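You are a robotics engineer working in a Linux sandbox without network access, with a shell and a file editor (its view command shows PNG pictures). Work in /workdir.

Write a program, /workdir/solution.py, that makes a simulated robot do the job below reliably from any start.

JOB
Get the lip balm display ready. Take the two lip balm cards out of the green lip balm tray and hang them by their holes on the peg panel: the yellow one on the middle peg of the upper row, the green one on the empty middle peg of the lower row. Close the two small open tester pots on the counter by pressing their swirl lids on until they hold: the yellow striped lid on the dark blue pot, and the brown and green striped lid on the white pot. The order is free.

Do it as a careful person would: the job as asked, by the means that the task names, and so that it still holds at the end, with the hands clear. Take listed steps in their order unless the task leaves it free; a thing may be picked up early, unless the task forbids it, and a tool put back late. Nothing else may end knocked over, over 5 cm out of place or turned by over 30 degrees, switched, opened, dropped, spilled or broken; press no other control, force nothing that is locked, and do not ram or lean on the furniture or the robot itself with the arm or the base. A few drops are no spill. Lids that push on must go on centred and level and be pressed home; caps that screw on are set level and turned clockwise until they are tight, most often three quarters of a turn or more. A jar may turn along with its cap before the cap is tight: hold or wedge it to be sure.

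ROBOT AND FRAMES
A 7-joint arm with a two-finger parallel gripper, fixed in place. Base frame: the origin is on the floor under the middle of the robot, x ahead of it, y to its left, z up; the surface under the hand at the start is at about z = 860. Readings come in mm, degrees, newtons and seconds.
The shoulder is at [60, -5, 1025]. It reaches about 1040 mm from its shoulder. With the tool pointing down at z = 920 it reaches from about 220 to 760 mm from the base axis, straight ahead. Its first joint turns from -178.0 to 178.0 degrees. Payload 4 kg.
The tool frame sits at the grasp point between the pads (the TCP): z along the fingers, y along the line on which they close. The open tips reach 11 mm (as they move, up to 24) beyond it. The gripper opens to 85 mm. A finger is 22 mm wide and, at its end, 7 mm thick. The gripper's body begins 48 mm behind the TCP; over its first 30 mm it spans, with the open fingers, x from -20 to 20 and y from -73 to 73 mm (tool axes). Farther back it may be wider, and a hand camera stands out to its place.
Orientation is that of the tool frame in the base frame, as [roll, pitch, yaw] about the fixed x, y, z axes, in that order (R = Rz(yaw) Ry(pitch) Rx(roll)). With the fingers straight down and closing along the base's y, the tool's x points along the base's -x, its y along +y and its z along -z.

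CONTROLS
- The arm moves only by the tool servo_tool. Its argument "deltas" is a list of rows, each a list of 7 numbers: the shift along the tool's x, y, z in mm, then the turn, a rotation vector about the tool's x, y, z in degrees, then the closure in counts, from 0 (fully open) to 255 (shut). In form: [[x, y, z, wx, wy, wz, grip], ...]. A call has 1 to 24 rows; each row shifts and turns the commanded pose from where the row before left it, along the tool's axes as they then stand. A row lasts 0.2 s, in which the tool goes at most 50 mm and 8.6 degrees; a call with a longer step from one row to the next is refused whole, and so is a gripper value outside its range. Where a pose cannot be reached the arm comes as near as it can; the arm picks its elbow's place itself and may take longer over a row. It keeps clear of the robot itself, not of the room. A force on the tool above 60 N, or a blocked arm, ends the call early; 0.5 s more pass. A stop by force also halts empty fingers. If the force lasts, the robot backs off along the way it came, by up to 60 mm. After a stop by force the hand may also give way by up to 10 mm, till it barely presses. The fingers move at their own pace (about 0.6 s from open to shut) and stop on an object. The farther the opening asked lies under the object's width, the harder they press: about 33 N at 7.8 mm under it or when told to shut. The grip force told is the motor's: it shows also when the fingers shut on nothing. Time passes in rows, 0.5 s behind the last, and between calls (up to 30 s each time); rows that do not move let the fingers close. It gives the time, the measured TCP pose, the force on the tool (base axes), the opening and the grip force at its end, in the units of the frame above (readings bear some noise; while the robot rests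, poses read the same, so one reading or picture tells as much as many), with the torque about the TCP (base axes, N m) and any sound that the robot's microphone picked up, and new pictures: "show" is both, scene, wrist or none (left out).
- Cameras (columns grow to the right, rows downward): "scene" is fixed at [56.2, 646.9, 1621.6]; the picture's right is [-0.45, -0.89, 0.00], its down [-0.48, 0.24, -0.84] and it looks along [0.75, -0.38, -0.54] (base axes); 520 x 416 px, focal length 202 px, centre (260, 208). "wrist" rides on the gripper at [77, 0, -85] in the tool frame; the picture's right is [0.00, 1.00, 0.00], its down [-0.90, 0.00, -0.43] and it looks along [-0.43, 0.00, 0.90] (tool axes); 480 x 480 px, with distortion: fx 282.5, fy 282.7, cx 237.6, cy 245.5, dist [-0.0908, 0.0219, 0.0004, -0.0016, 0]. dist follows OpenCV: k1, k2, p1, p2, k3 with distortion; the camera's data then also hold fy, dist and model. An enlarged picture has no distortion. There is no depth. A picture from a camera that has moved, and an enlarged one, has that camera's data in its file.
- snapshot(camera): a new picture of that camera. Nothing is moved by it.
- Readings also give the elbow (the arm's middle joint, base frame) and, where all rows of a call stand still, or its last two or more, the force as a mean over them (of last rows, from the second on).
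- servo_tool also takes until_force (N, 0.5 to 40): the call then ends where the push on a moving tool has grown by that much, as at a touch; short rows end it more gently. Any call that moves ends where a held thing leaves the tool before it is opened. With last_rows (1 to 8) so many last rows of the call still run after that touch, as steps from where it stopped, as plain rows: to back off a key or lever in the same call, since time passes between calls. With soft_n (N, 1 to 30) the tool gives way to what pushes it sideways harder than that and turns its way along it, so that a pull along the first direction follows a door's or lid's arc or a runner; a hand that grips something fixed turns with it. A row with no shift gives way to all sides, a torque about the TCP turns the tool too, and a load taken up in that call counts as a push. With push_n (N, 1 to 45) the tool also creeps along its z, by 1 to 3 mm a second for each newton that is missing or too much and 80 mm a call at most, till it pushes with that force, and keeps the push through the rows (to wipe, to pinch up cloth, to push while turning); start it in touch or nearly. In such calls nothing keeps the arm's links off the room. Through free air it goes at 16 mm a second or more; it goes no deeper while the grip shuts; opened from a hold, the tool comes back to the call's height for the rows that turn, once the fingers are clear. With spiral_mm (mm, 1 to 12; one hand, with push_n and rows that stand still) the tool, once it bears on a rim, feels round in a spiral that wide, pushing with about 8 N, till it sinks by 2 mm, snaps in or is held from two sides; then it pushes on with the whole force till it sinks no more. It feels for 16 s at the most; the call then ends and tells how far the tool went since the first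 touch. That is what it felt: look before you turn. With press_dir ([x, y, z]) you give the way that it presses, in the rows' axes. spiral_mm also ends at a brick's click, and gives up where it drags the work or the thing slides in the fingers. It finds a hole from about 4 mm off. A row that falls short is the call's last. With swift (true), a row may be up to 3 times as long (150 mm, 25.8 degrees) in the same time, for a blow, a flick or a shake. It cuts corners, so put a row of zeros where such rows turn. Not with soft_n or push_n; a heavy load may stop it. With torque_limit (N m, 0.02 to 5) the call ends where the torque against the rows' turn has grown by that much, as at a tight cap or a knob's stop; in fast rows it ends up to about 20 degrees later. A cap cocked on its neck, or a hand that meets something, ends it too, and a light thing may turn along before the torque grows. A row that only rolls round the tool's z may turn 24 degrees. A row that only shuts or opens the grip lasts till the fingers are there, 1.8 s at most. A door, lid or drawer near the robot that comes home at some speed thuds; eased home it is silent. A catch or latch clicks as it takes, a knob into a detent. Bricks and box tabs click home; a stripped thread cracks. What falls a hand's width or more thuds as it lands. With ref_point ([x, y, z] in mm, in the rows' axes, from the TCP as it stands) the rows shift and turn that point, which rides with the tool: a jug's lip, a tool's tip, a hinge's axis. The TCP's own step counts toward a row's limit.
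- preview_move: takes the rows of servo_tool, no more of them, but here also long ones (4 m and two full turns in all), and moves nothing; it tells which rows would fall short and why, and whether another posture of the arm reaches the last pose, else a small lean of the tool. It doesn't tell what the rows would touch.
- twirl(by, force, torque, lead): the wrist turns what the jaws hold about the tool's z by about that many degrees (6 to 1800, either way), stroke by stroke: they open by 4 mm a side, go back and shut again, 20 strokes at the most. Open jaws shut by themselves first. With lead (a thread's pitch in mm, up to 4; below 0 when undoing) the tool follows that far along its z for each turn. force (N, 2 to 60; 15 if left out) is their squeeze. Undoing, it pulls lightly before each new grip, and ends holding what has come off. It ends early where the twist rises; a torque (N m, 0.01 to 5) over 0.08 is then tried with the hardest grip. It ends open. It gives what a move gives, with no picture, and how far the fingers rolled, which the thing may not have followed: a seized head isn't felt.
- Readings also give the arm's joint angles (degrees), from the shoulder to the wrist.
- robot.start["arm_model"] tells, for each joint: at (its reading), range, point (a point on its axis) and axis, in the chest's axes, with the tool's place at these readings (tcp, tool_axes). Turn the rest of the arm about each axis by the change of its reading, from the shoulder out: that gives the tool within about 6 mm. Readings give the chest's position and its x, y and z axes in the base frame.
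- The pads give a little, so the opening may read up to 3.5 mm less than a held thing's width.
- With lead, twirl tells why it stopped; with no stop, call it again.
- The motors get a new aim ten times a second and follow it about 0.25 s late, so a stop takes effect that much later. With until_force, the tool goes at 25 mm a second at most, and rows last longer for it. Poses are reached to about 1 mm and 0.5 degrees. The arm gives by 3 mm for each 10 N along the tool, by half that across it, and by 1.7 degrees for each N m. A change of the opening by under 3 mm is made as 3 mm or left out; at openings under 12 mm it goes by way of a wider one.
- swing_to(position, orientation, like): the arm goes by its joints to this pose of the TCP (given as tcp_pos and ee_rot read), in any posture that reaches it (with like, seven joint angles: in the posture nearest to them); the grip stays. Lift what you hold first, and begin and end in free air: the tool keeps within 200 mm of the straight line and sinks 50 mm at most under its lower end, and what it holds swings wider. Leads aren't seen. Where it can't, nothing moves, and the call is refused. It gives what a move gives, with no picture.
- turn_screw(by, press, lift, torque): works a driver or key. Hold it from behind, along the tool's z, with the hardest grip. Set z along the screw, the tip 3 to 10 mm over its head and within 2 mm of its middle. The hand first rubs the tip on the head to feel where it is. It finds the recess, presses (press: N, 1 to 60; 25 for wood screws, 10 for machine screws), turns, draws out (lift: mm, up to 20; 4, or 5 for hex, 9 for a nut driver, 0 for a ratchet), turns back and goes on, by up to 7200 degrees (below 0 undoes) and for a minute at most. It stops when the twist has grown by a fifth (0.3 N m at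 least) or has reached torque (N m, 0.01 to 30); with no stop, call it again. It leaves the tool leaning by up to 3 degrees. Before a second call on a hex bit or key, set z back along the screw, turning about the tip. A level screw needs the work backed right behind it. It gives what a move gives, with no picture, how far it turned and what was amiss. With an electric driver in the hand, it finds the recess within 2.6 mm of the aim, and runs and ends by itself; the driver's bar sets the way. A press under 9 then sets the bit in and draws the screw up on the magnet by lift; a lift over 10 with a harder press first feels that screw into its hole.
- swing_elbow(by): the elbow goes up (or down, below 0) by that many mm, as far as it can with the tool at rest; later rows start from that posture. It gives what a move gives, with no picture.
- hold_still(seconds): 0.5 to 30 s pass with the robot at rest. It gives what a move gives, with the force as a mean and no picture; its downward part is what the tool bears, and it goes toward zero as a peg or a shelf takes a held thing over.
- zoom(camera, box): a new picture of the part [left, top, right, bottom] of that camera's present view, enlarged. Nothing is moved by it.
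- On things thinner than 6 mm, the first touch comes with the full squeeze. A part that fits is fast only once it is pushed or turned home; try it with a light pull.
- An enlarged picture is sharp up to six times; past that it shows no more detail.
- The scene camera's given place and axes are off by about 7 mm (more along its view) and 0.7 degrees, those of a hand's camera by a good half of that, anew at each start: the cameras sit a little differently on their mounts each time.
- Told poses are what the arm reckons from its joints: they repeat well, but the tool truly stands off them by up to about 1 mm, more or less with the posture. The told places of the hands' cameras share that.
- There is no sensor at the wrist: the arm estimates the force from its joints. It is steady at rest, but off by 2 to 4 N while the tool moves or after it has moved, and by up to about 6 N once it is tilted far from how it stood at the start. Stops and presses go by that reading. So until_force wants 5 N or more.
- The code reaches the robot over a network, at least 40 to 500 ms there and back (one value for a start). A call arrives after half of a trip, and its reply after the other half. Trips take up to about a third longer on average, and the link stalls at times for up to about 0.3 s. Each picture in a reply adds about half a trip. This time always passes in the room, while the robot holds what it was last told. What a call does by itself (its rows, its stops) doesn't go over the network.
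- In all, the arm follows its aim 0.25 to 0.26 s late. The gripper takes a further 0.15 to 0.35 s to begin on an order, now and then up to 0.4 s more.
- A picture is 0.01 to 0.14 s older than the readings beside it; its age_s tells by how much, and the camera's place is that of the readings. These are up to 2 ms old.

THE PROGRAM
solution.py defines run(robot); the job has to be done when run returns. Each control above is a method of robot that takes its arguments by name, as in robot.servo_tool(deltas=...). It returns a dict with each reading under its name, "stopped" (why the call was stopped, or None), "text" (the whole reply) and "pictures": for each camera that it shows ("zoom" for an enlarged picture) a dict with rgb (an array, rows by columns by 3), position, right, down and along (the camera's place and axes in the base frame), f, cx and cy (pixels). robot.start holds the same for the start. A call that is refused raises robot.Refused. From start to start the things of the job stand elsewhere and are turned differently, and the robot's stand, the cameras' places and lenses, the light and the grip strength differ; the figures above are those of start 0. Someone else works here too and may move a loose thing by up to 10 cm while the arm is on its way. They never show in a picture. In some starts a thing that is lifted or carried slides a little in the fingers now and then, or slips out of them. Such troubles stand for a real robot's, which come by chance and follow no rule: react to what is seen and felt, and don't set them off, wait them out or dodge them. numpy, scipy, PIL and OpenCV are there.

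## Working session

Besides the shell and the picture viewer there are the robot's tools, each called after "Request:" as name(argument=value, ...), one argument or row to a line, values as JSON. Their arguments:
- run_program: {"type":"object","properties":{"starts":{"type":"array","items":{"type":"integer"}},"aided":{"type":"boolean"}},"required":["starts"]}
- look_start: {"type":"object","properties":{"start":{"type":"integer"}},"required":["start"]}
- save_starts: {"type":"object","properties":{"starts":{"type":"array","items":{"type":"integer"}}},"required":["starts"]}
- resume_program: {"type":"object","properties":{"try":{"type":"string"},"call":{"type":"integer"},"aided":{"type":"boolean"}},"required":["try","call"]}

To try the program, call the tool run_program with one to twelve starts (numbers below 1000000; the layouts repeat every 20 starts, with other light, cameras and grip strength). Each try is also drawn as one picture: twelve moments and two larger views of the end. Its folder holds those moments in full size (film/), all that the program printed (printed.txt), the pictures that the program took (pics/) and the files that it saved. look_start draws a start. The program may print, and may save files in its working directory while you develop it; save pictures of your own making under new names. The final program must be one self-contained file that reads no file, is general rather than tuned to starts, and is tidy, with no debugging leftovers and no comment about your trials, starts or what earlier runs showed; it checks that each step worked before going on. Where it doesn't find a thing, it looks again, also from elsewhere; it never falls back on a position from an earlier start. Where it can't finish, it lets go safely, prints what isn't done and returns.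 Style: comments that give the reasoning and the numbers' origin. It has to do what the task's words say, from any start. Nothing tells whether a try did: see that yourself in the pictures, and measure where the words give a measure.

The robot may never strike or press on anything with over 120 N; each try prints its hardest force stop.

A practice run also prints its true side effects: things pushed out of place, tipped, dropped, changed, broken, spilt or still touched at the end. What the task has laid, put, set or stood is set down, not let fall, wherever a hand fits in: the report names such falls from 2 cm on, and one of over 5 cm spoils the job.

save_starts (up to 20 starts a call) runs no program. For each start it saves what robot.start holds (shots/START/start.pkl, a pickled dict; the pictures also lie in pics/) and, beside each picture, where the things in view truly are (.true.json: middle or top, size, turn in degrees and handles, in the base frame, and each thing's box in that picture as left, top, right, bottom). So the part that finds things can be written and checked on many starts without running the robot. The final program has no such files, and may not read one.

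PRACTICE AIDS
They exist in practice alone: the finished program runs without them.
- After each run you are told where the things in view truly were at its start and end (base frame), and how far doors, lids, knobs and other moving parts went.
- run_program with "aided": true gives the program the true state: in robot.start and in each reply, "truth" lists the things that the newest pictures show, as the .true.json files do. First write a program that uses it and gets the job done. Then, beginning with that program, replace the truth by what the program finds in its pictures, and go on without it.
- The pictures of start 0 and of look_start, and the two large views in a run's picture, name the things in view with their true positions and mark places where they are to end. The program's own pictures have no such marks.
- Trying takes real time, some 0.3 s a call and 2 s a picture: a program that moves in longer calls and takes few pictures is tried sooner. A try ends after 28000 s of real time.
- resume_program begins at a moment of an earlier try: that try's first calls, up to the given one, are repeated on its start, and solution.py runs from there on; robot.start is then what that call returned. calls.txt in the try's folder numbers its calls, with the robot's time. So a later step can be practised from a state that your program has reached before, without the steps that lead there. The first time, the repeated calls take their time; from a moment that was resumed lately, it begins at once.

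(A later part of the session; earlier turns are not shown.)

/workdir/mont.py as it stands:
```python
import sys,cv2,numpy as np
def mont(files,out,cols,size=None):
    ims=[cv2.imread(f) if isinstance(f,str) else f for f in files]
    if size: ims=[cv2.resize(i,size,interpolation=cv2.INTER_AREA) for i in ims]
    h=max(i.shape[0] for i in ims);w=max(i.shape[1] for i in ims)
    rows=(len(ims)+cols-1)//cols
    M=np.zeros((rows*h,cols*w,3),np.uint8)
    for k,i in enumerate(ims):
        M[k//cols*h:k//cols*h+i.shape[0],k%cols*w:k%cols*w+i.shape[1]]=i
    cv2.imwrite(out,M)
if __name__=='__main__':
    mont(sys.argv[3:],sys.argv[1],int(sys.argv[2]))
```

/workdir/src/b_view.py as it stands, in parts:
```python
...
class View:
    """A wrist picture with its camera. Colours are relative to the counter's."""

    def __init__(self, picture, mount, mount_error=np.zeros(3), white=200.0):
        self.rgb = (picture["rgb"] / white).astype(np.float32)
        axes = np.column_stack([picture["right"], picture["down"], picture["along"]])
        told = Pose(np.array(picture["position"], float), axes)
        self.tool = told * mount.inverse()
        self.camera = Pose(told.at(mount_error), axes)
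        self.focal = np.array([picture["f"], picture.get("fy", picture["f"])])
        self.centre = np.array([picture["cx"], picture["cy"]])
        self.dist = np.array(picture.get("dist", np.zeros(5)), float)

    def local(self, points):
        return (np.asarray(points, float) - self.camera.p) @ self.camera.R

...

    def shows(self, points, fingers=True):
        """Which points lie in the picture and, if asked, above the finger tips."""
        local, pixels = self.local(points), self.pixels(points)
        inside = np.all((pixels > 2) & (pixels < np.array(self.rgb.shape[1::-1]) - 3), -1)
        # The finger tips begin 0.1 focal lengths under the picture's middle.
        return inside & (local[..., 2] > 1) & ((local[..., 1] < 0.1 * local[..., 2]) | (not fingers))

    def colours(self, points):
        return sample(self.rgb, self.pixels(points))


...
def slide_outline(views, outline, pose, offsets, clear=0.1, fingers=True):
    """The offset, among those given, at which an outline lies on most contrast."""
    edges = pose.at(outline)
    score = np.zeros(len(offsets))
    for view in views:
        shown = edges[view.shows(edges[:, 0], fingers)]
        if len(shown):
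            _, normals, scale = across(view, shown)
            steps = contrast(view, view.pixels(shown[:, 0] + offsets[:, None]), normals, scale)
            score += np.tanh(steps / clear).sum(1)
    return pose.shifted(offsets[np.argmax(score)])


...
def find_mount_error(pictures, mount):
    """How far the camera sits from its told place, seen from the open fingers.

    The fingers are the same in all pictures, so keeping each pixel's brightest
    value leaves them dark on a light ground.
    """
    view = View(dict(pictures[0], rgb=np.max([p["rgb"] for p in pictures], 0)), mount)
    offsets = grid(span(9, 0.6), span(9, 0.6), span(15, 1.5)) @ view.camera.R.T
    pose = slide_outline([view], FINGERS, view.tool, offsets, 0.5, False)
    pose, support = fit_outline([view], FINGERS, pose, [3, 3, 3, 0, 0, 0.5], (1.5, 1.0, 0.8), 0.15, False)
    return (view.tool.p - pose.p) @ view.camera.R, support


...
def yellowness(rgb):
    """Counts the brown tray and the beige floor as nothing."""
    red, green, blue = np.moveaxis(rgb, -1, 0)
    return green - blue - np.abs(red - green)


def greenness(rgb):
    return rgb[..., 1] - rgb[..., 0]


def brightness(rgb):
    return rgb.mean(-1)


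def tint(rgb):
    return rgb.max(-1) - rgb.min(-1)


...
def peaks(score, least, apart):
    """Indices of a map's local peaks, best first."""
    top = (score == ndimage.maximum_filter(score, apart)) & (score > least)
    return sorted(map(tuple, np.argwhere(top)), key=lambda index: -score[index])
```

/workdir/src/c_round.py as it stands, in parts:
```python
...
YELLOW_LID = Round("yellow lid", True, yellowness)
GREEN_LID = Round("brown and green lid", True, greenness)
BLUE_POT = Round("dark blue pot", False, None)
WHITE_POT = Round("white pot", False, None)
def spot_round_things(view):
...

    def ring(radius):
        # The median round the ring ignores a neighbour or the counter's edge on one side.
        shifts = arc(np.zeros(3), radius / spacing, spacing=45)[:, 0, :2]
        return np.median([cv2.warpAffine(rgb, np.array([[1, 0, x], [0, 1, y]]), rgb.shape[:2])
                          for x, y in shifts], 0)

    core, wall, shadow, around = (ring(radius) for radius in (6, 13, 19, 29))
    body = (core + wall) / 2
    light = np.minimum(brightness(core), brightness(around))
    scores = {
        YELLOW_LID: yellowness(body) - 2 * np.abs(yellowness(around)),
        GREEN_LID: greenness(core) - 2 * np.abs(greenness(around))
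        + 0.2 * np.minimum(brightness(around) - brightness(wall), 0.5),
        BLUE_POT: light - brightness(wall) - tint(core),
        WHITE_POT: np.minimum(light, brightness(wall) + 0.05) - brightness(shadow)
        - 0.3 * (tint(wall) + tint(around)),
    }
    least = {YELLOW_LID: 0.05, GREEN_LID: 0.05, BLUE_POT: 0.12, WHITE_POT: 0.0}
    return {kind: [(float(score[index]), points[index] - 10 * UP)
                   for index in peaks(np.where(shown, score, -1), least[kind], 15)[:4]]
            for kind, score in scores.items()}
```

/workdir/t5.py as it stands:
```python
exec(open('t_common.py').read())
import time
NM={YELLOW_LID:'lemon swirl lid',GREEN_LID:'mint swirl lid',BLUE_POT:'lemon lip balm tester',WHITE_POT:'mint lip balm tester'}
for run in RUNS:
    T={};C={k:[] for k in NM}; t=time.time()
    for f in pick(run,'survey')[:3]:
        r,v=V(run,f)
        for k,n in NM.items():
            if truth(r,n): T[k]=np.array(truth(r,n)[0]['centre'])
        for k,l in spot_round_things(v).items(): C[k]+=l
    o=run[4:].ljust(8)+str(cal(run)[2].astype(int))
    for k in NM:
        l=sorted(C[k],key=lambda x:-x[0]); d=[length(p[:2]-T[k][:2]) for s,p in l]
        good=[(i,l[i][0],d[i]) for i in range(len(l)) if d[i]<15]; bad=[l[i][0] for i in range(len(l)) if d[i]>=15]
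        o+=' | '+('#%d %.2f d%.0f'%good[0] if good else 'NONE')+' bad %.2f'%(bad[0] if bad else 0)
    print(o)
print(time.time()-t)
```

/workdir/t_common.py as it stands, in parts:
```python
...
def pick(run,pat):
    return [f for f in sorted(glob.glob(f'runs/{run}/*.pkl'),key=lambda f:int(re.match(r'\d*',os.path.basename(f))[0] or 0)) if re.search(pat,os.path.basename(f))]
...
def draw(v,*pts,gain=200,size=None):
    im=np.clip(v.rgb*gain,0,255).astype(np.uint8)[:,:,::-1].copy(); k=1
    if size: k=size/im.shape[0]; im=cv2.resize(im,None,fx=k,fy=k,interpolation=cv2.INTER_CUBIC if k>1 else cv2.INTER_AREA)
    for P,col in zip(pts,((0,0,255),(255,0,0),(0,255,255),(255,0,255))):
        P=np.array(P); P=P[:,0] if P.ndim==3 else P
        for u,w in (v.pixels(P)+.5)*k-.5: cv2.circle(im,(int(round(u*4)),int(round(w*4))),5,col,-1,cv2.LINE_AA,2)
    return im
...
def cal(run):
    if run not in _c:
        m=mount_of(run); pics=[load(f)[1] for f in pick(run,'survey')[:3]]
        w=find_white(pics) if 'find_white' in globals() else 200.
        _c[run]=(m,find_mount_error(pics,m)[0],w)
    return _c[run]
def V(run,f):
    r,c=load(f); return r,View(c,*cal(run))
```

```bash
cd /workdir; python3 - <<'E'
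s=open('src/c_round.py').read()
a=s.index('    def ring(radius)')
s=s[:a]+'''    def ring(radius):
        shifts = arc(np.zeros(3), radius / spacing, spacing=45)[:, 0, :2]
        return np.array([cv2.warpAffine(rgb, np.array([[1, 0, x], [0, 1, y]]), rgb.shape[:2])
                         for x, y in shifts])

    core, wall, shadow, around = (ring(radius) for radius in (6, 13, 19, 29))
    body = (core + wall + ring(9.5)) / 3
    light = np.minimum(brightness(core), brightness(around))
    plain = tint(around) + np.maximum(0.5 - brightness(around), 0)
    scores = {
        YELLOW_LID: yellowness(body) - 0.5 * plain,
        GREEN_LID: greenness(body) + 0.2 * (brightness(around) - brightness(body)) - 0.5 * plain,
        BLUE_POT: light - np.minimum(brightness(wall), brightness(ring(15.5))) - 0.5 * (tint(core) + plain),
        WHITE_POT: np.minimum(light, brightness(wall) + 0.05) - brightness(shadow) - 0.2 * (tint(body) + plain),
    }
    spots = {}
    for kind, by_direction in scores.items():
        # Two of the eight directions may be spoilt by a neighbour or by the counter's edge.
        score = np.where(shown, np.sort(by_direction, 0)[2:5].mean(0), -1)
        spots[kind] = [(float(score[index]), points[index] - 10 * UP) for index in peaks(score, 0.0, 15)[:4]]
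    return spots

'''
open('src/c_round.py','w').write(s)
E
python3 t5.py
```

```text
start20 [223 193 166] | NONE bad 0.21 | NONE bad 0.25 | #0 0.51 d4 bad 0.10 | NONE bad 0.04
start24 [222 214 198] | #8 0.15 d9 bad 0.27 | NONE bad 0.21 | #0 0.49 d5 bad 0.10 | NONE bad 0.03
start25 [195 198 189] | NONE bad 0.25 | NONE bad 0.22 | #0 0.42 d3 bad 0.06 | NONE bad 0.02
start27 [208 209 203] | #9 0.12 d7 bad 0.23 | NONE bad 0.20 | #0 0.41 d2 bad 0.09 | NONE bad 0.01
start29 [212 194 167] | NONE bad 0.24 | NONE bad 0.25 | #0 0.50 d2 bad 0.13 | NONE bad 0.05
start3  [242 230 202] | #5 0.18 d12 bad 0.24 | NONE bad 0.22 | #0 0.42 d4 bad 0.08 | NONE bad 0.03
start30 [230 224 209] | #8 0.14 d5 bad 0.23 | NONE bad 0.25 | NONE bad 0.12 | NONE bad 0.06
start31 [243 247 234] | NONE bad 0.21 | NONE bad 0.21 | #0 0.37 d1 bad 0.09 | #0 0.05 d0 bad 0.02
start32 [173 171 161] | #2 0.17 d9 bad 0.23 | NONE bad 0.20 | NONE bad 0.13 | NONE bad 0.06
start6  [244 231 210] | #5 0.17 d9 bad 0.23 | NONE bad 0.21 | #0 0.43 d3 bad 0.10 | #0 0.06 d4 bad 0.04
start1  [237 222 202] | NONE bad 0.24 | NONE bad 0.24 | NONE bad 0.09 | NONE bad 0.04
start2  [208 212 204] | #4 0.16 d6 bad 0.27 | NONE bad 0.20 | NONE bad 0.14 | #0 0.08 d1 bad 0.06
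start8  [188 197 189] | NONE bad 0.24 | NONE bad 0.24 | #0 0.47 d3 bad 0.13 | #0 0.07 d1 bad 0.03
start18 [202 202 195] | #2 0.20 d11 bad 0.25 | NONE bad 0.24 | #0 0.51 d3 bad 0.09 | #0 0.09 d3 bad 0.04
2.3768558502197266
```

```bash
cd /workdir; python3 - <<'E'
s=open('src/b_view.py').read()
s=s.replace("def __init__(self, picture, mount, mount_error=np.zeros(3), white=200.0):\n","def __init__(self, picture, mount, mount_error=np.zeros(3), white=200.0, opening=np.inf):\n        self.opening = opening\n")
a=s.index("    def shows("); b=s.index("    def colours")
s=s[:a]+'''    def shows(self, points):
        """Which points lie in the picture and are not hidden by the gripper."""
        x, y, z = np.moveaxis(self.local(points), -1, 0)
        pixels = self.pixels(points)
        inside = np.all((pixels > 2) & (pixels < np.array(self.rgb.shape[1::-1]) - 3), -1) & (z > 1)
        # The finger tips, 115 to 130 mm from the lens, rise the higher in the picture
        # the more they are shut; the palm fills its bottom.
        above = y < np.interp(self.opening, [30, 60, 85], [0.08, 0.11, 0.17]) * z
        between = (np.abs(x) < self.opening / 2 / 130 * z) & (y < 0.55 * z)
        return inside & (above | between)

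'''+s[b:]
s=s.replace(", fingers=True","").replace(", fingers)",")").replace("0.5, False)","0.5)").replace("0.15, False)","0.15)")
open('src/b_view.py','w').write(s)
s=open('src/c_round.py').read()
s=s.replace("yellowness(body) - 0.5 * plain,","yellowness(body) - np.abs(yellowness(around)) - 0.5 * plain,")
s=s.replace("""greenness(body) + 0.2 * (brightness(around) - brightness(body)) - 0.5 * plain,""","""greenness(body) - np.abs(greenness(around)) - 0.5 * plain
        + 0.2 * (brightness(around) - brightness(body)),""")
open('src/c_round.py','w').write(s)
s=open('t_common.py').read()
s=s.replace("View(c,*cal(run))","View(c,*cal(run),r['arm']['grip_width'])")
open('t_common.py','w').write(s)
E
python3 t5.py
```

```text
start20 [223 193 166] | #2 0.16 d10 bad 0.20 | #1 0.17 d3 bad 0.22 | #0 0.51 d4 bad 0.10 | #0 0.08 d3 bad 0.04
start24 [222 214 198] | #2 0.13 d9 bad 0.18 | #0 0.19 d3 bad 0.15 | #0 0.49 d5 bad 0.10 | #0 0.07 d7 bad 0.03
start25 [195 198 189] | #0 0.18 d12 bad 0.17 | #0 0.21 d3 bad 0.18 | #0 0.42 d3 bad 0.06 | #0 0.08 d2 bad 0.02
start27 [208 209 203] | #3 0.10 d9 bad 0.15 | #0 0.18 d3 bad 0.15 | #0 0.41 d2 bad 0.09 | #0 0.07 d2 bad 0.01
start29 [212 194 167] | #2 0.13 d5 bad 0.20 | #1 0.20 d2 bad 0.22 | #0 0.50 d2 bad 0.13 | #0 0.09 d3 bad 0.05
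start3  [242 230 202] | #1 0.17 d12 bad 0.20 | #1 0.18 d2 bad 0.19 | #0 0.42 d4 bad 0.08 | #0 0.06 d2 bad 0.03
start30 [230 224 209] | #2 0.17 d8 bad 0.20 | #1 0.20 d3 bad 0.22 | #0 0.34 d3 bad 0.12 | #0 0.09 d5 bad 0.06
start31 [243 247 234] | #2 0.15 d10 bad 0.17 | #1 0.16 d1 bad 0.18 | #0 0.37 d1 bad 0.09 | #0 0.05 d0 bad 0.02
start32 [173 171 161] | #0 0.16 d9 bad 0.11 | #0 0.19 d3 bad 0.15 | #0 0.66 d4 bad 0.13 | #0 0.10 d2 bad 0.06
start6  [244 231 210] | #2 0.13 d8 bad 0.19 | #0 0.19 d4 bad 0.18 | #0 0.43 d3 bad 0.10 | #0 0.06 d4 bad 0.04
start1  [237 222 202] | #2 0.15 d8 bad 0.20 | #1 0.21 d2 bad 0.21 | #0 0.46 d6 bad 0.09 | #0 0.07 d2 bad 0.04
start2  [208 212 204] | #1 0.15 d6 bad 0.15 | #0 0.18 d3 bad 0.15 | #0 0.53 d5 bad 0.14 | #0 0.08 d1 bad 0.06
start8  [188 197 189] | #0 0.23 d8 bad 0.20 | #0 0.22 d1 bad 0.20 | #0 0.47 d3 bad 0.13 | #0 0.07 d1 bad 0.03
start18 [202 202 195] | #0 0.19 d11 bad 0.19 | #0 0.20 d3 bad 0.16 | #0 0.51 d3 bad 0.09 | #0 0.09 d3 bad 0.04
2.3191473484039307
```

```bash
cd /workdir; sed -i 's/np.abs(yellowness(around)) - 0.5 \* plain/np.abs(yellowness(around)) - plain/; s/np.abs(greenness(around)) - 0.5 \* plain/np.abs(greenness(around)) - plain/' src/c_round.py; python3 t5.py | cut -c22-75; cat > t4.py <<'E'
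exec(open('t_common.py').read())
ims=[]
for run,pats in (('020_start24',['lookz_mintsw','lidpre']),('020_start32',['lookz_mintsw','lidpre']),('020_start27',['lost']),('020_start32',['lost'])):
    for p in pats:
        fs=pick(run,p)
        for f in (fs if p=='lost' and '27' in run else fs[:1] if p=='lost' else fs[-1:])[:2]:
            r,v=V(run,f); ims.append(draw(v)); print(f,[ (t['centre'],t['yaw'],t['tilt']) for t in r['truth'] if t.get('tilt',0)>3 and t['centre'][2]<1000])
mont(ims[:8],'v/a.png',4,(360,360))
E
python3 t4.py
```

```text
 | #2 0.15 d10 bad 0.19 | #0 0.17 d3 bad 0.15 | #0 0.5
 | #1 0.12 d10 bad 0.17 | #0 0.19 d3 bad 0.11 | #0 0.4
 | #0 0.17 d12 bad 0.15 | #0 0.20 d3 bad 0.09 | #0 0.4
 | #2 0.08 d9 bad 0.13 | #0 0.17 d1 bad 0.07 | #0 0.41
 | #2 0.13 d5 bad 0.19 | #0 0.20 d2 bad 0.13 | #0 0.50
 | #1 0.16 d12 bad 0.18 | #0 0.18 d2 bad 0.11 | #0 0.4
 | #2 0.16 d9 bad 0.19 | #0 0.20 d3 bad 0.13 | #0 0.34
 | #2 0.14 d10 bad 0.14 | #0 0.15 d1 bad 0.11 | #0 0.3
 | #0 0.16 d9 bad 0.09 | #0 0.19 d3 bad 0.12 | #0 0.66
 | #2 0.12 d8 bad 0.19 | #0 0.19 d4 bad 0.08 | #0 0.43
 | #2 0.15 d8 bad 0.19 | #0 0.20 d4 bad 0.13 | #0 0.46
 | #0 0.14 d9 bad 0.06 | #0 0.18 d3 bad 0.11 | #0 0.53
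 | #0 0.22 d8 bad 0.19 | #0 0.21 d1 bad 0.11 | #0 0.47
 | #0 0.18 d11 bad 0.17 | #0 0.20 d3 bad 0.11 | #0 0.5

runs/020_start24/61_lookz_mintswirllid.pkl [([357.0, 66.0, 871.0], -132.0, 130)]
runs/020_start24/63_lidpre.pkl [([357.0, 66.0, 871.0], -132.0, 130)]
runs/020_start32/68_lookz_mintswirllid.pkl [([160.0, -180.0, 871.0], 146.0, 130)]
runs/020_start32/70_lidpre.pkl [([160.0, -180.0, 871.0], 146.0, 130)]
runs/020_start27/17_lost.pkl [([464.0, 71.0, 900.0], -61.0, 24)]
runs/020_start27/37_lost.pkl [([695.0, 246.0, 876.0], -180.0, 168)]
runs/020_start32/17_lost.pkl [([408.0, -262.0, 930.0], -126.0, 10)]
```

View /workdir/v/a.png

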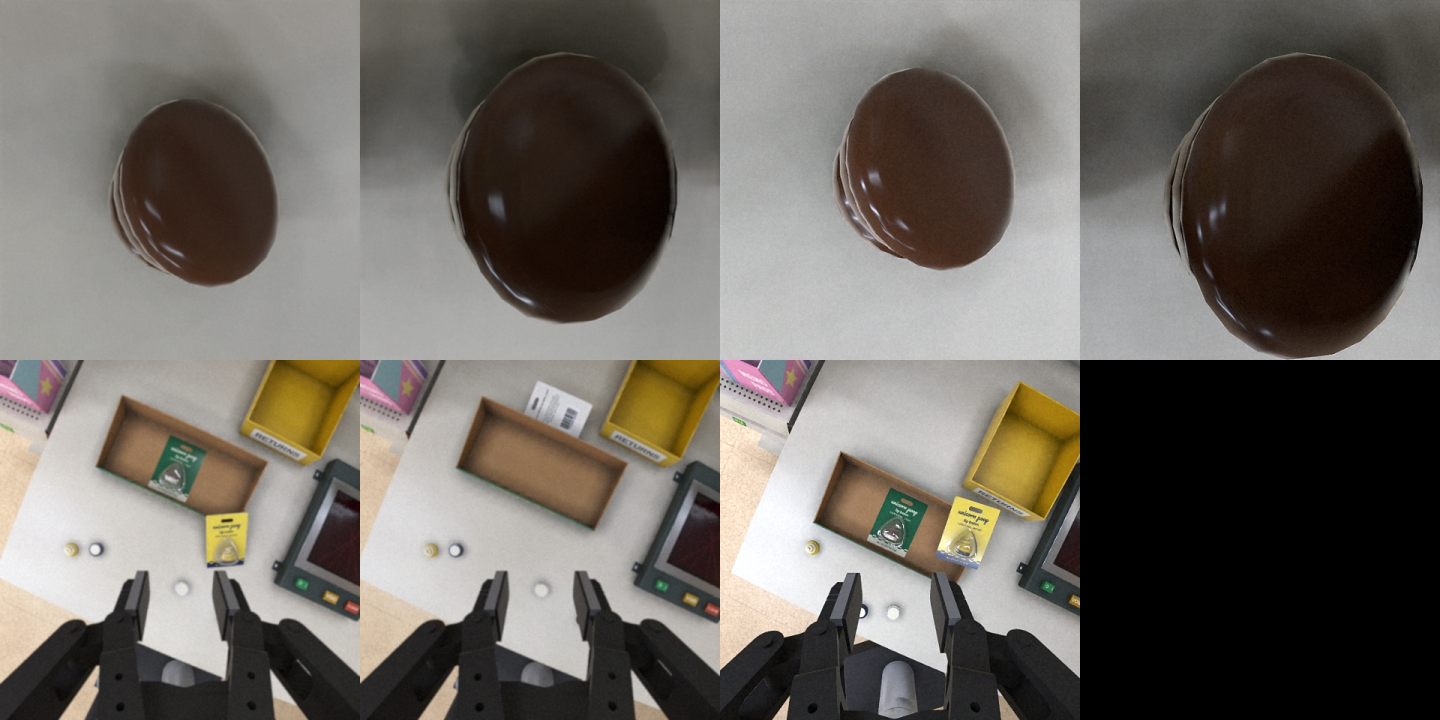

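```bash
cd /workdir && ls && wc -l src/*.py && cat src/a_head.py src/b_view.py
```

```text
aided.py
dev.py
e1.py
e2.py
e3.py
exp_common.py
kin.py
lib0.py
mont.py
pics
runs
shots
solution.py
src
st.py
start0
summ.py
t1.py
t2.py
t3.py
t4.py
t5.py
t_common.py
v
   70 src/a_head.py
  235 src/b_view.py
   39 src/c_round.py
  344 total
import warnings
from collections import namedtuple

import cv2
import numpy as np
from scipy import ndimage
from scipy.optimize import least_squares
from scipy.spatial.transform import Rotation

COUNTER = 860.0
UP = np.array([0.0, 0.0, 1.0])


# ---------------------------------------------------------------- geometry

def turn(axis, degrees):
    return Rotation.from_euler(axis, degrees, degrees=True).as_matrix()


def heading(vector):
    return float(np.degrees(np.arctan2(vector[1], vector[0])))


def length(vector):
    return float(np.linalg.norm(vector))


def wrap(degrees):
    return (degrees + 180.0) % 360.0 - 180.0


class Pose(namedtuple("Pose", "p R")):
    """A frame: its origin p and its axes, the columns of R."""

    def at(self, points):
        """Points given in this frame, in the frame around it."""
        return np.asarray(points, float) @ self.R.T + self.p

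    def __mul__(self, inner):
        return Pose(self.at(inner.p), self.R @ inner.R)

    def inverse(self):
        return Pose(-self.R.T @ self.p, self.R.T)

    def shifted(self, offset):
        return Pose(self.p + offset, self.R)

    def changed(self, step):
        """Shifted by step[:3] and turned by step[3:], both in its own axes."""
        spin = Rotation.from_rotvec(step[3:], degrees=True).as_matrix()
        return Pose(self.at(step[:3]), self.R @ spin)

    def step_to(self, other):
        spin = Rotation.from_matrix(self.R.T @ other.R).as_rotvec(degrees=True)
        return np.r_[self.R.T @ (other.p - self.p), spin]


def upright(point, yaw=0.0):
    return Pose(np.array(point, float), turn("z", yaw))


def hand_axes(yaw, pitch=0.0):
    """Fingers down with the camera towards yaw, then raised that way by pitch."""
    return turn("z", yaw) @ turn("y", -pitch) @ np.diag([1.0, -1.0, -1.0])


def tool_pose(reply):
    axes = Rotation.from_euler("xyz", reply["ee_rot"], degrees=True).as_matrix()
    return Pose(np.array(reply["tcp_pos"], float), axes)


# ---------------------------------------------------------------- pictures

class View:
    """A wrist picture with its camera. Colours are relative to the counter's."""

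    def __init__(self, picture, mount, mount_error=np.zeros(3), white=200.0, opening=np.inf):
        self.opening = opening
        self.rgb = (picture["rgb"] / white).astype(np.float32)
        axes = np.column_stack([picture["right"], picture["down"], picture["along"]])
        told = Pose(np.array(picture["position"], float), axes)
        self.tool = told * mount.inverse()
        self.camera = Pose(told.at(mount_error), axes)
        self.focal = np.array([picture["f"], picture.get("fy", picture["f"])])
        self.centre = np.array([picture["cx"], picture["cy"]])
        self.dist = np.array(picture.get("dist", np.zeros(5)), float)

    def local(self, points):
        return (np.asarray(points, float) - self.camera.p) @ self.camera.R

    def pixels(self, points):
        local = self.local(points)
        depth = np.maximum(local[..., 2], 1.0)
        # Far outside the picture the lens polynomial means nothing.
        x, y = np.clip(local[..., 0] / depth, -2, 2), np.clip(local[..., 1] / depth, -2, 2)
        k1, k2, p1, p2, k3 = self.dist
        r2 = x * x + y * y
        gain = 1 + r2 * (k1 + r2 * (k2 + r2 * k3))
        bent = np.stack([x * gain + 2 * p1 * x * y + p2 * (r2 + 2 * x * x),
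                         y * gain + 2 * p2 * x * y + p1 * (r2 + 2 * y * y)], -1)
        return bent * self.focal + self.centre

    def rays(self, pixels):
        matrix = np.array([[self.focal[0], 0, self.centre[0]],
                           [0, self.focal[1], self.centre[1]], [0, 0, 1]])
        flat = cv2.undistortPoints(np.array(pixels, float).reshape(-1, 1, 2), matrix, self.dist)
        return np.c_[flat[:, 0], np.ones(len(flat))] @ self.camera.R.T

    def shows(self, points):
        """Which points lie in the picture and are not hidden by the gripper."""
        x, y, z = np.moveaxis(self.local(points), -1, 0)
        pixels = self.pixels(points)
        inside = np.all((pixels > 2) & (pixels < np.array(self.rgb.shape[1::-1]) - 3), -1) & (z > 1)
        # The finger tips, 115 to 130 mm from the lens, rise the higher in the picture
        # the more they are shut; the palm fills its bottom.
        above = y < np.interp(self.opening, [30, 60, 85], [0.08, 0.11, 0.17]) * z
        between = (np.abs(x) < self.opening / 2 / 130 * z) & (y < 0.55 * z)
        return inside & (above | between)

    def colours(self, points):
        return sample(self.rgb, self.pixels(points))


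def sample(image, pixels):
    """An image's values at any array of pixel places."""
    count = pixels.size // 2
    rows = np.resize(pixels.astype(np.float32), (count // 1024 + 1, 1024, 2))
    values = cv2.remap(image, rows, None, cv2.INTER_LINEAR, borderMode=cv2.BORDER_REPLICATE)
    return values.reshape(-1, *image.shape[2:])[:count].reshape(pixels.shape[:-1] + image.shape[2:])


# An outline is an array of points on a thing's edges, each with a second point
# 1 mm farther along the edge.

def line(start, end, spacing=4.0):
    start, end = np.array(start, float), np.array(end, float)
    size = length(end - start)
    points = np.linspace(start, end, max(2, int(size / spacing) + 1))
    return np.stack([points, points + (end - start) / size], 1)


def arc(centre, radius, first=0, last=360, spacing=10):
    angles = np.radians(np.arange(first + spacing / 2, last, spacing))
    out = np.c_[np.cos(angles), np.sin(angles), 0 * angles]
    points = centre + radius * out
    return np.stack([points, points + np.cross(UP, out)], 1)


def mirrored(*parts):
    """The outlines together with their mirror images in the plane y = 0."""
    half = np.concatenate(parts)
    return np.concatenate([half, half * [1, -1, 1]])


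def across(view, edges):
    """Where edges lie in a picture, their normals there, and pixels per mm."""
    pixels = view.pixels(edges)
    along = pixels[:, 1] - pixels[:, 0]
    along /= np.linalg.norm(along, axis=1, keepdims=True) + 1e-9
    scale = view.focal[0] / np.maximum(view.local(edges[:, 0])[:, 2], 1.0)
    return pixels[:, 0], along[:, ::-1] * [1, -1], scale


def contrast(view, pixels, normals, scale):
    """The colour step across edges, averaged over about 1 mm along them."""
    along = normals[..., ::-1] * [1, -1] * np.maximum(0.4 * scale, 1.0)[..., None]
    gap = normals * np.maximum(0.12 * scale, 1.0)[..., None]
    step = sum(sample(view.rgb, pixels + k * along + gap) - sample(view.rgb, pixels + k * along - gap)
               for k in (-1, 0, 1))
    return np.linalg.norm(step, axis=-1) / 3


def slide_outline(views, outline, pose, offsets, clear=0.1):
    """The offset, among those given, at which an outline lies on most contrast."""
    edges = pose.at(outline)
    score = np.zeros(len(offsets))
    for view in views:
        shown = edges[view.shows(edges[:, 0])]
        if len(shown):
            _, normals, scale = across(view, shown)
            steps = contrast(view, view.pixels(shown[:, 0] + offsets[:, None]), normals, scale)
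            score += np.tanh(steps / clear).sum(1)
    return pose.shifted(offsets[np.argmax(score)])


def grid(*axes):
    """All combinations of the given x, y and z values."""
    return np.stack(np.meshgrid(*axes, indexing="ij"), -1).reshape(-1, len(axes)).astype(float)


def span(reach, spacing):
    count = int(round(reach / spacing))
    return np.arange(-count, count + 1) * spacing


def fit_outline(views, outline, pose, spread, reaches, clear=0.1):
    """Move an outline onto the edges nearby, searching less far each time.

    spread tells how far the pose may be off in each of its six freedoms (0 holds
    one fixed), clear the contrast of a good edge. Returns the pose and the share
    of the outline in view that ends on an edge.
    """
    spread = np.array(spread, float)
    free, step, support = spread > 0, np.zeros(6), 0.0
    for reach in reaches:
        found = []
        for view in views:
            edges = pose.changed(step).at(outline)
            shown = view.shows(edges[:, 0])
            if shown.sum() < 4:
                continue
            pixels, normals, scale = across(view, edges[shown])
            reach_px = np.maximum(reach * scale, 2.0)
            shifts = np.linspace(-1, 1, 41)[:, None] * reach_px
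            steps = contrast(view, pixels + shifts[..., None] * normals, normals, scale)
            best = np.argmax(steps * (1 - 0.5 * (shifts / reach_px) ** 2), 0)
            peak = steps[best, np.arange(len(best))]
            # The middle of the peak's upper part is steadier than its top.
            near = np.abs(np.arange(41)[:, None] - best) <= 10
            mass = np.maximum(steps - 0.6 * peak, 0) * near + 1e-9
            shift = (mass * shifts).sum(0) / mass.sum(0)
            found.append((view, outline[shown, 0], pixels + shift[:, None] * normals,
                          normals / reach_px[:, None], np.minimum(peak / clear, 1.0)))
        if not found:
            return pose, 0.0
        weights = np.concatenate([item[-1] for item in found])

        def misses(step):
            moved = pose.changed(step)
            return np.concatenate([((view.pixels(moved.at(points)) - hits) * normals).sum(1)
                                   for view, points, hits, normals, _ in found])

        for _ in range(4):
            miss = misses(step)
            slopes = np.column_stack([(misses(step + 0.01 * unit) - miss) / 0.01 for unit in np.eye(6)[free]])
            trust = weights / (0.25 ** 2 + miss ** 2)
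            normal = slopes.T @ (slopes * trust[:, None]) + np.diag(spread[free] ** -2)
            step[free] -= np.linalg.solve(normal, slopes.T @ (trust * miss) + step[free] / spread[free] ** 2)
        support = float(np.mean((np.abs(misses(step)) < 0.35) & (weights > 0.5)))
    return pose.changed(step), support


# The open fingers as the wrist camera sees them: the end of each pad with its
# rounded corner, and its lower edge (tool axes).
FINGERS = mirrored(line([10.0, 43.5, 9.5], [10.0, 48.0, 9.5], 0.5),
                   line([7.0, 42.5, 11.0], [-5.0, 42.5, 11.0], 1.5),
                   line([-11.0, 42.5, 2.0], [-11.0, 42.5, -14.0], 2.0))


def find_mount_error(pictures, mount):
    """How far the camera sits from its told place, seen from the open fingers.

    The fingers are the same in all pictures, so keeping each pixel's brightest
    value leaves them dark on a light ground.
    """
    view = View(dict(pictures[0], rgb=np.max([p["rgb"] for p in pictures], 0)), mount)
    offsets = grid(span(9, 0.6), span(9, 0.6), span(15, 1.5)) @ view.camera.R.T
    pose = slide_outline([view], FINGERS, view.tool, offsets, 0.5)
    pose, support = fit_outline([view], FINGERS, pose, [3, 3, 3, 0, 0, 0.5], (1.5, 1.0, 0.8), 0.15)
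    return (view.tool.p - pose.p) @ view.camera.R, support


def find_white(pictures):
    """The counter's colour: of all light things it is the least warm large one."""
    rgb = np.concatenate([p["rgb"][:280].reshape(-1, 3) for p in pictures]).astype(float)
    light = rgb[rgb.sum(1) > 0.75 * np.percentile(rgb.sum(1), 90)]
    coolness = light[:, 2] / light[:, 0]
    return np.median(light[coolness >= np.percentile(coolness, 75)], 0)


# Glare adds grey, so colours are told apart by differences, not by ratios.

def yellowness(rgb):
    """Counts the brown tray and the beige floor as nothing."""
    red, green, blue = np.moveaxis(rgb, -1, 0)
    return green - blue - np.abs(red - green)


def greenness(rgb):
    return rgb[..., 1] - rgb[..., 0]


def brightness(rgb):
    return rgb.mean(-1)


def tint(rgb):
    return rgb.max(-1) - rgb.min(-1)


def plan(view, height, spacing, centre=None, reach=450):
    """A picture redrawn as a level map: its points, their colours, which are in view."""
    if centre is None:
        ray = view.rays([[view.centre[0], 0.7 * view.centre[1]]])[0]
        centre = view.camera.p + ray * (height - view.camera.p[2]) / min(ray[2], -0.3)
    steps = span(reach, spacing)
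    points = grid(centre[0] + steps, centre[1] + steps, [height]).reshape(len(steps), len(steps), 3)
    return points, view.colours(points), view.shows(points)


def peaks(score, least, apart):
    """Indices of a map's local peaks, best first."""
    top = (score == ndimage.maximum_filter(score, apart)) & (score > least)
    return sorted(map(tuple, np.argwhere(top)), key=lambda index: -score[index])
```

```bash
cd /workdir && cat src/c_round.py t_common.py t3.py t5.py
```

```text
# ---------------------------------------------------------------- lids and pots

Round = namedtuple("Round", "name is_lid hue")
YELLOW_LID = Round("yellow lid", True, yellowness)
GREEN_LID = Round("brown and green lid", True, greenness)
BLUE_POT = Round("dark blue pot", False, None)
WHITE_POT = Round("white pot", False, None)


def spot_round_things(view):
    """For each lid and pot, the places in a wide picture that look like it, with scores."""
    spacing = 2.0
    points, rgb, shown = plan(view, COUNTER + 10, spacing)
    rgb = cv2.GaussianBlur(rgb, (0, 0), 0.6)

    def ring(radius):
        shifts = arc(np.zeros(3), radius / spacing, spacing=45)[:, 0, :2]
        return np.array([cv2.warpAffine(rgb, np.array([[1, 0, x], [0, 1, y]]), rgb.shape[:2])
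                         for x, y in shifts])

    core, wall, shadow, around = (ring(radius) for radius in (6, 13, 19, 29))
    body = (core + wall + ring(9.5)) / 3
    light = np.minimum(brightness(core), brightness(around))
    plain = tint(around) + np.maximum(0.5 - brightness(around), 0)
    scores = {
        YELLOW_LID: yellowness(body) - np.abs(yellowness(around)) - plain,
        GREEN_LID: greenness(body) - np.abs(greenness(around)) - plain
        + 0.2 * (brightness(around) - brightness(body)),
        BLUE_POT: light - np.minimum(brightness(wall), brightness(ring(15.5))) - 0.5 * (tint(core) + plain),
        WHITE_POT: np.minimum(light, brightness(wall) + 0.05) - brightness(shadow) - 0.2 * (tint(body) + plain),
    }
    spots = {}
    for kind, by_direction in scores.items():
        # Two of the eight directions may be spoilt by a neighbour or by the counter's edge.
        score = np.where(shown, np.sort(by_direction, 0)[2:5].mean(0), -1)
        spots[kind] = [(float(score[index]), points[index] - 10 * UP) for index in peaks(score, 0.0, 15)[:4]]
    return spots

import glob,pickle,os,re
for f in sorted(glob.glob('src/[a-f]_*.py')): exec(compile(open(f).read(),f,'exec'))
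np.set_printoptions(precision=2,suppress=True,linewidth=200)
from mont import mont
def pick(run,pat):
    return [f for f in sorted(glob.glob(f'runs/{run}/*.pkl'),key=lambda f:int(re.match(r'\d*',os.path.basename(f))[0] or 0)) if re.search(pat,os.path.basename(f))]
def load(f):
    r=pickle.load(open(f,'rb')); return r,list(r['pictures'].values())[-1]
RUNS=[os.path.basename(r) for r in sorted(glob.glob('runs/020_*'))]+['015_start%d'%i for i in (1,2,8,18)]
def mount_of(run):
    ms=[]
    for f in pick(run,'cardgrip|lidgrip|cardpre|lidpre|cardhover|lidhover|fingers'):
        r,c=load(f); ms.append(tool_pose(r['arm']).inverse()*Pose(np.array(c['position']),np.column_stack([c['right'],c['down'],c['along']])))
    return Pose(np.median([m.p for m in ms],0),Rotation.from_matrix([m.R for m in ms]).mean().as_matrix())
def truth(r,name,low=True):
    return [t for t in r['truth'] if t['name']==name and (t.get('centre',t.get('top'))[2]<1000 or not low)]
def draw(v,*pts,gain=200,size=None):
    im=np.clip(v.rgb*gain,0,255).astype(np.uint8)[:,:,::-1].copy(); k=1
    if size: k=size/im.shape[0]; im=cv2.resize(im,None,fx=k,fy=k,interpolation=cv2.INTER_CUBIC if k>1 else cv2.INTER_AREA)
    for P,col in zip(pts,((0,0,255),(255,0,0),(0,255,255),(255,0,255))):
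        P=np.array(P); P=P[:,0] if P.ndim==3 else P
        for u,w in (v.pixels(P)+.5)*k-.5: cv2.circle(im,(int(round(u*4)),int(round(w*4))),5,col,-1,cv2.LINE_AA,2)
    return im
_c={}
def cal(run):
    if run not in _c:
        m=mount_of(run); pics=[load(f)[1] for f in pick(run,'survey')[:3]]
        w=find_white(pics) if 'find_white' in globals() else 200.
        _c[run]=(m,find_mount_error(pics,m)[0],w)
    return _c[run]
def V(run,f):
    r,c=load(f); return r,View(c,*cal(run),r['arm']['grip_width'])
exec(open('t_common.py').read())
LID=arc([0,0,2.3],16.1,-100,100,5)
CARD=np.concatenate([mirrored(line([-5,45,0],[58,45,0],3),line([62.5,1.5,0],[62.5,41,0],3),line([52.75,1,0],[52.75,9,0],2),line([44.45,1,0],[44.45,9,0],2),arc([48.6,9.55,0],4.15,0,180,30))])
E=[];EC=[]
for run in RUNS:
  o=run[4:].ljust(8)
  for nm,k in (('lemon swirl lid',0),('mint swirl lid',-1)):
    r,v=V(run,pick(run,'lidpre')[k])
    if not truth(r,nm) or truth(r,nm)[0]['tilt']>3: continue
    C=np.array(truth(r,nm)[0]['centre']); yaw=heading(v.tool.R[:,0])
    P=upright([C[0],C[1],860],yaw); P=slide_outline([v],LID,P,grid(span(2.5,.3),span(2.5,.3),[0]),.2,False)
    P,s=fit_outline([v],LID,P,[2,2,0,0,0,0],(1,.6),.08,False); e=(P.R.T@(P.p-C))[:2]; E.append(e); o+=f'{e} {s:.1f} '
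  for nm,k in (('lemon lip balm',0),('mint lip balm',-1)):
    r,v=V(run,pick(run,'cardpre')[k])
    if not truth(r,nm) or truth(r,nm)[0]['tilt']>3: continue
    t=truth(r,nm)[0]; P0=upright([*t['centre'][:2],864],t['yaw']+90)
    P,s=fit_outline([v],CARD,P0,[3,3,3,3,3,3],(4,2,1),.1,False); e=P0.step_to(P); EC.append(e); o+=f'| {e.round(1)} {s:.1f} '
  print(o)
print(np.mean(E,0),np.std(E,0),np.mean(EC,0),np.std(EC,0))
exec(open('t_common.py').read())
import time
NM={YELLOW_LID:'lemon swirl lid',GREEN_LID:'mint swirl lid',BLUE_POT:'lemon lip balm tester',WHITE_POT:'mint lip balm tester'}
for run in RUNS:
    T={};C={k:[] for k in NM}; t=time.time()
    for f in pick(run,'survey')[:3]:
        r,v=V(run,f)
        for k,n in NM.items():
            if truth(r,n): T[k]=np.array(truth(r,n)[0]['centre'])
        for k,l in spot_round_things(v).items(): C[k]+=l
    o=run[4:].ljust(8)+str(cal(run)[2].astype(int))
    for k in NM:
        l=sorted(C[k],key=lambda x:-x[0]); d=[length(p[:2]-T[k][:2]) for s,p in l]
        good=[(i,l[i][0],d[i]) for i in range(len(l)) if d[i]<15]; bad=[l[i][0] for i in range(len(l)) if d[i]>=15]
        o+=' | '+('#%d %.2f d%.0f'%good[0] if good else 'NONE')+' bad %.2f'%(bad[0] if bad else 0)
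    print(o)
print(time.time()-t)
```

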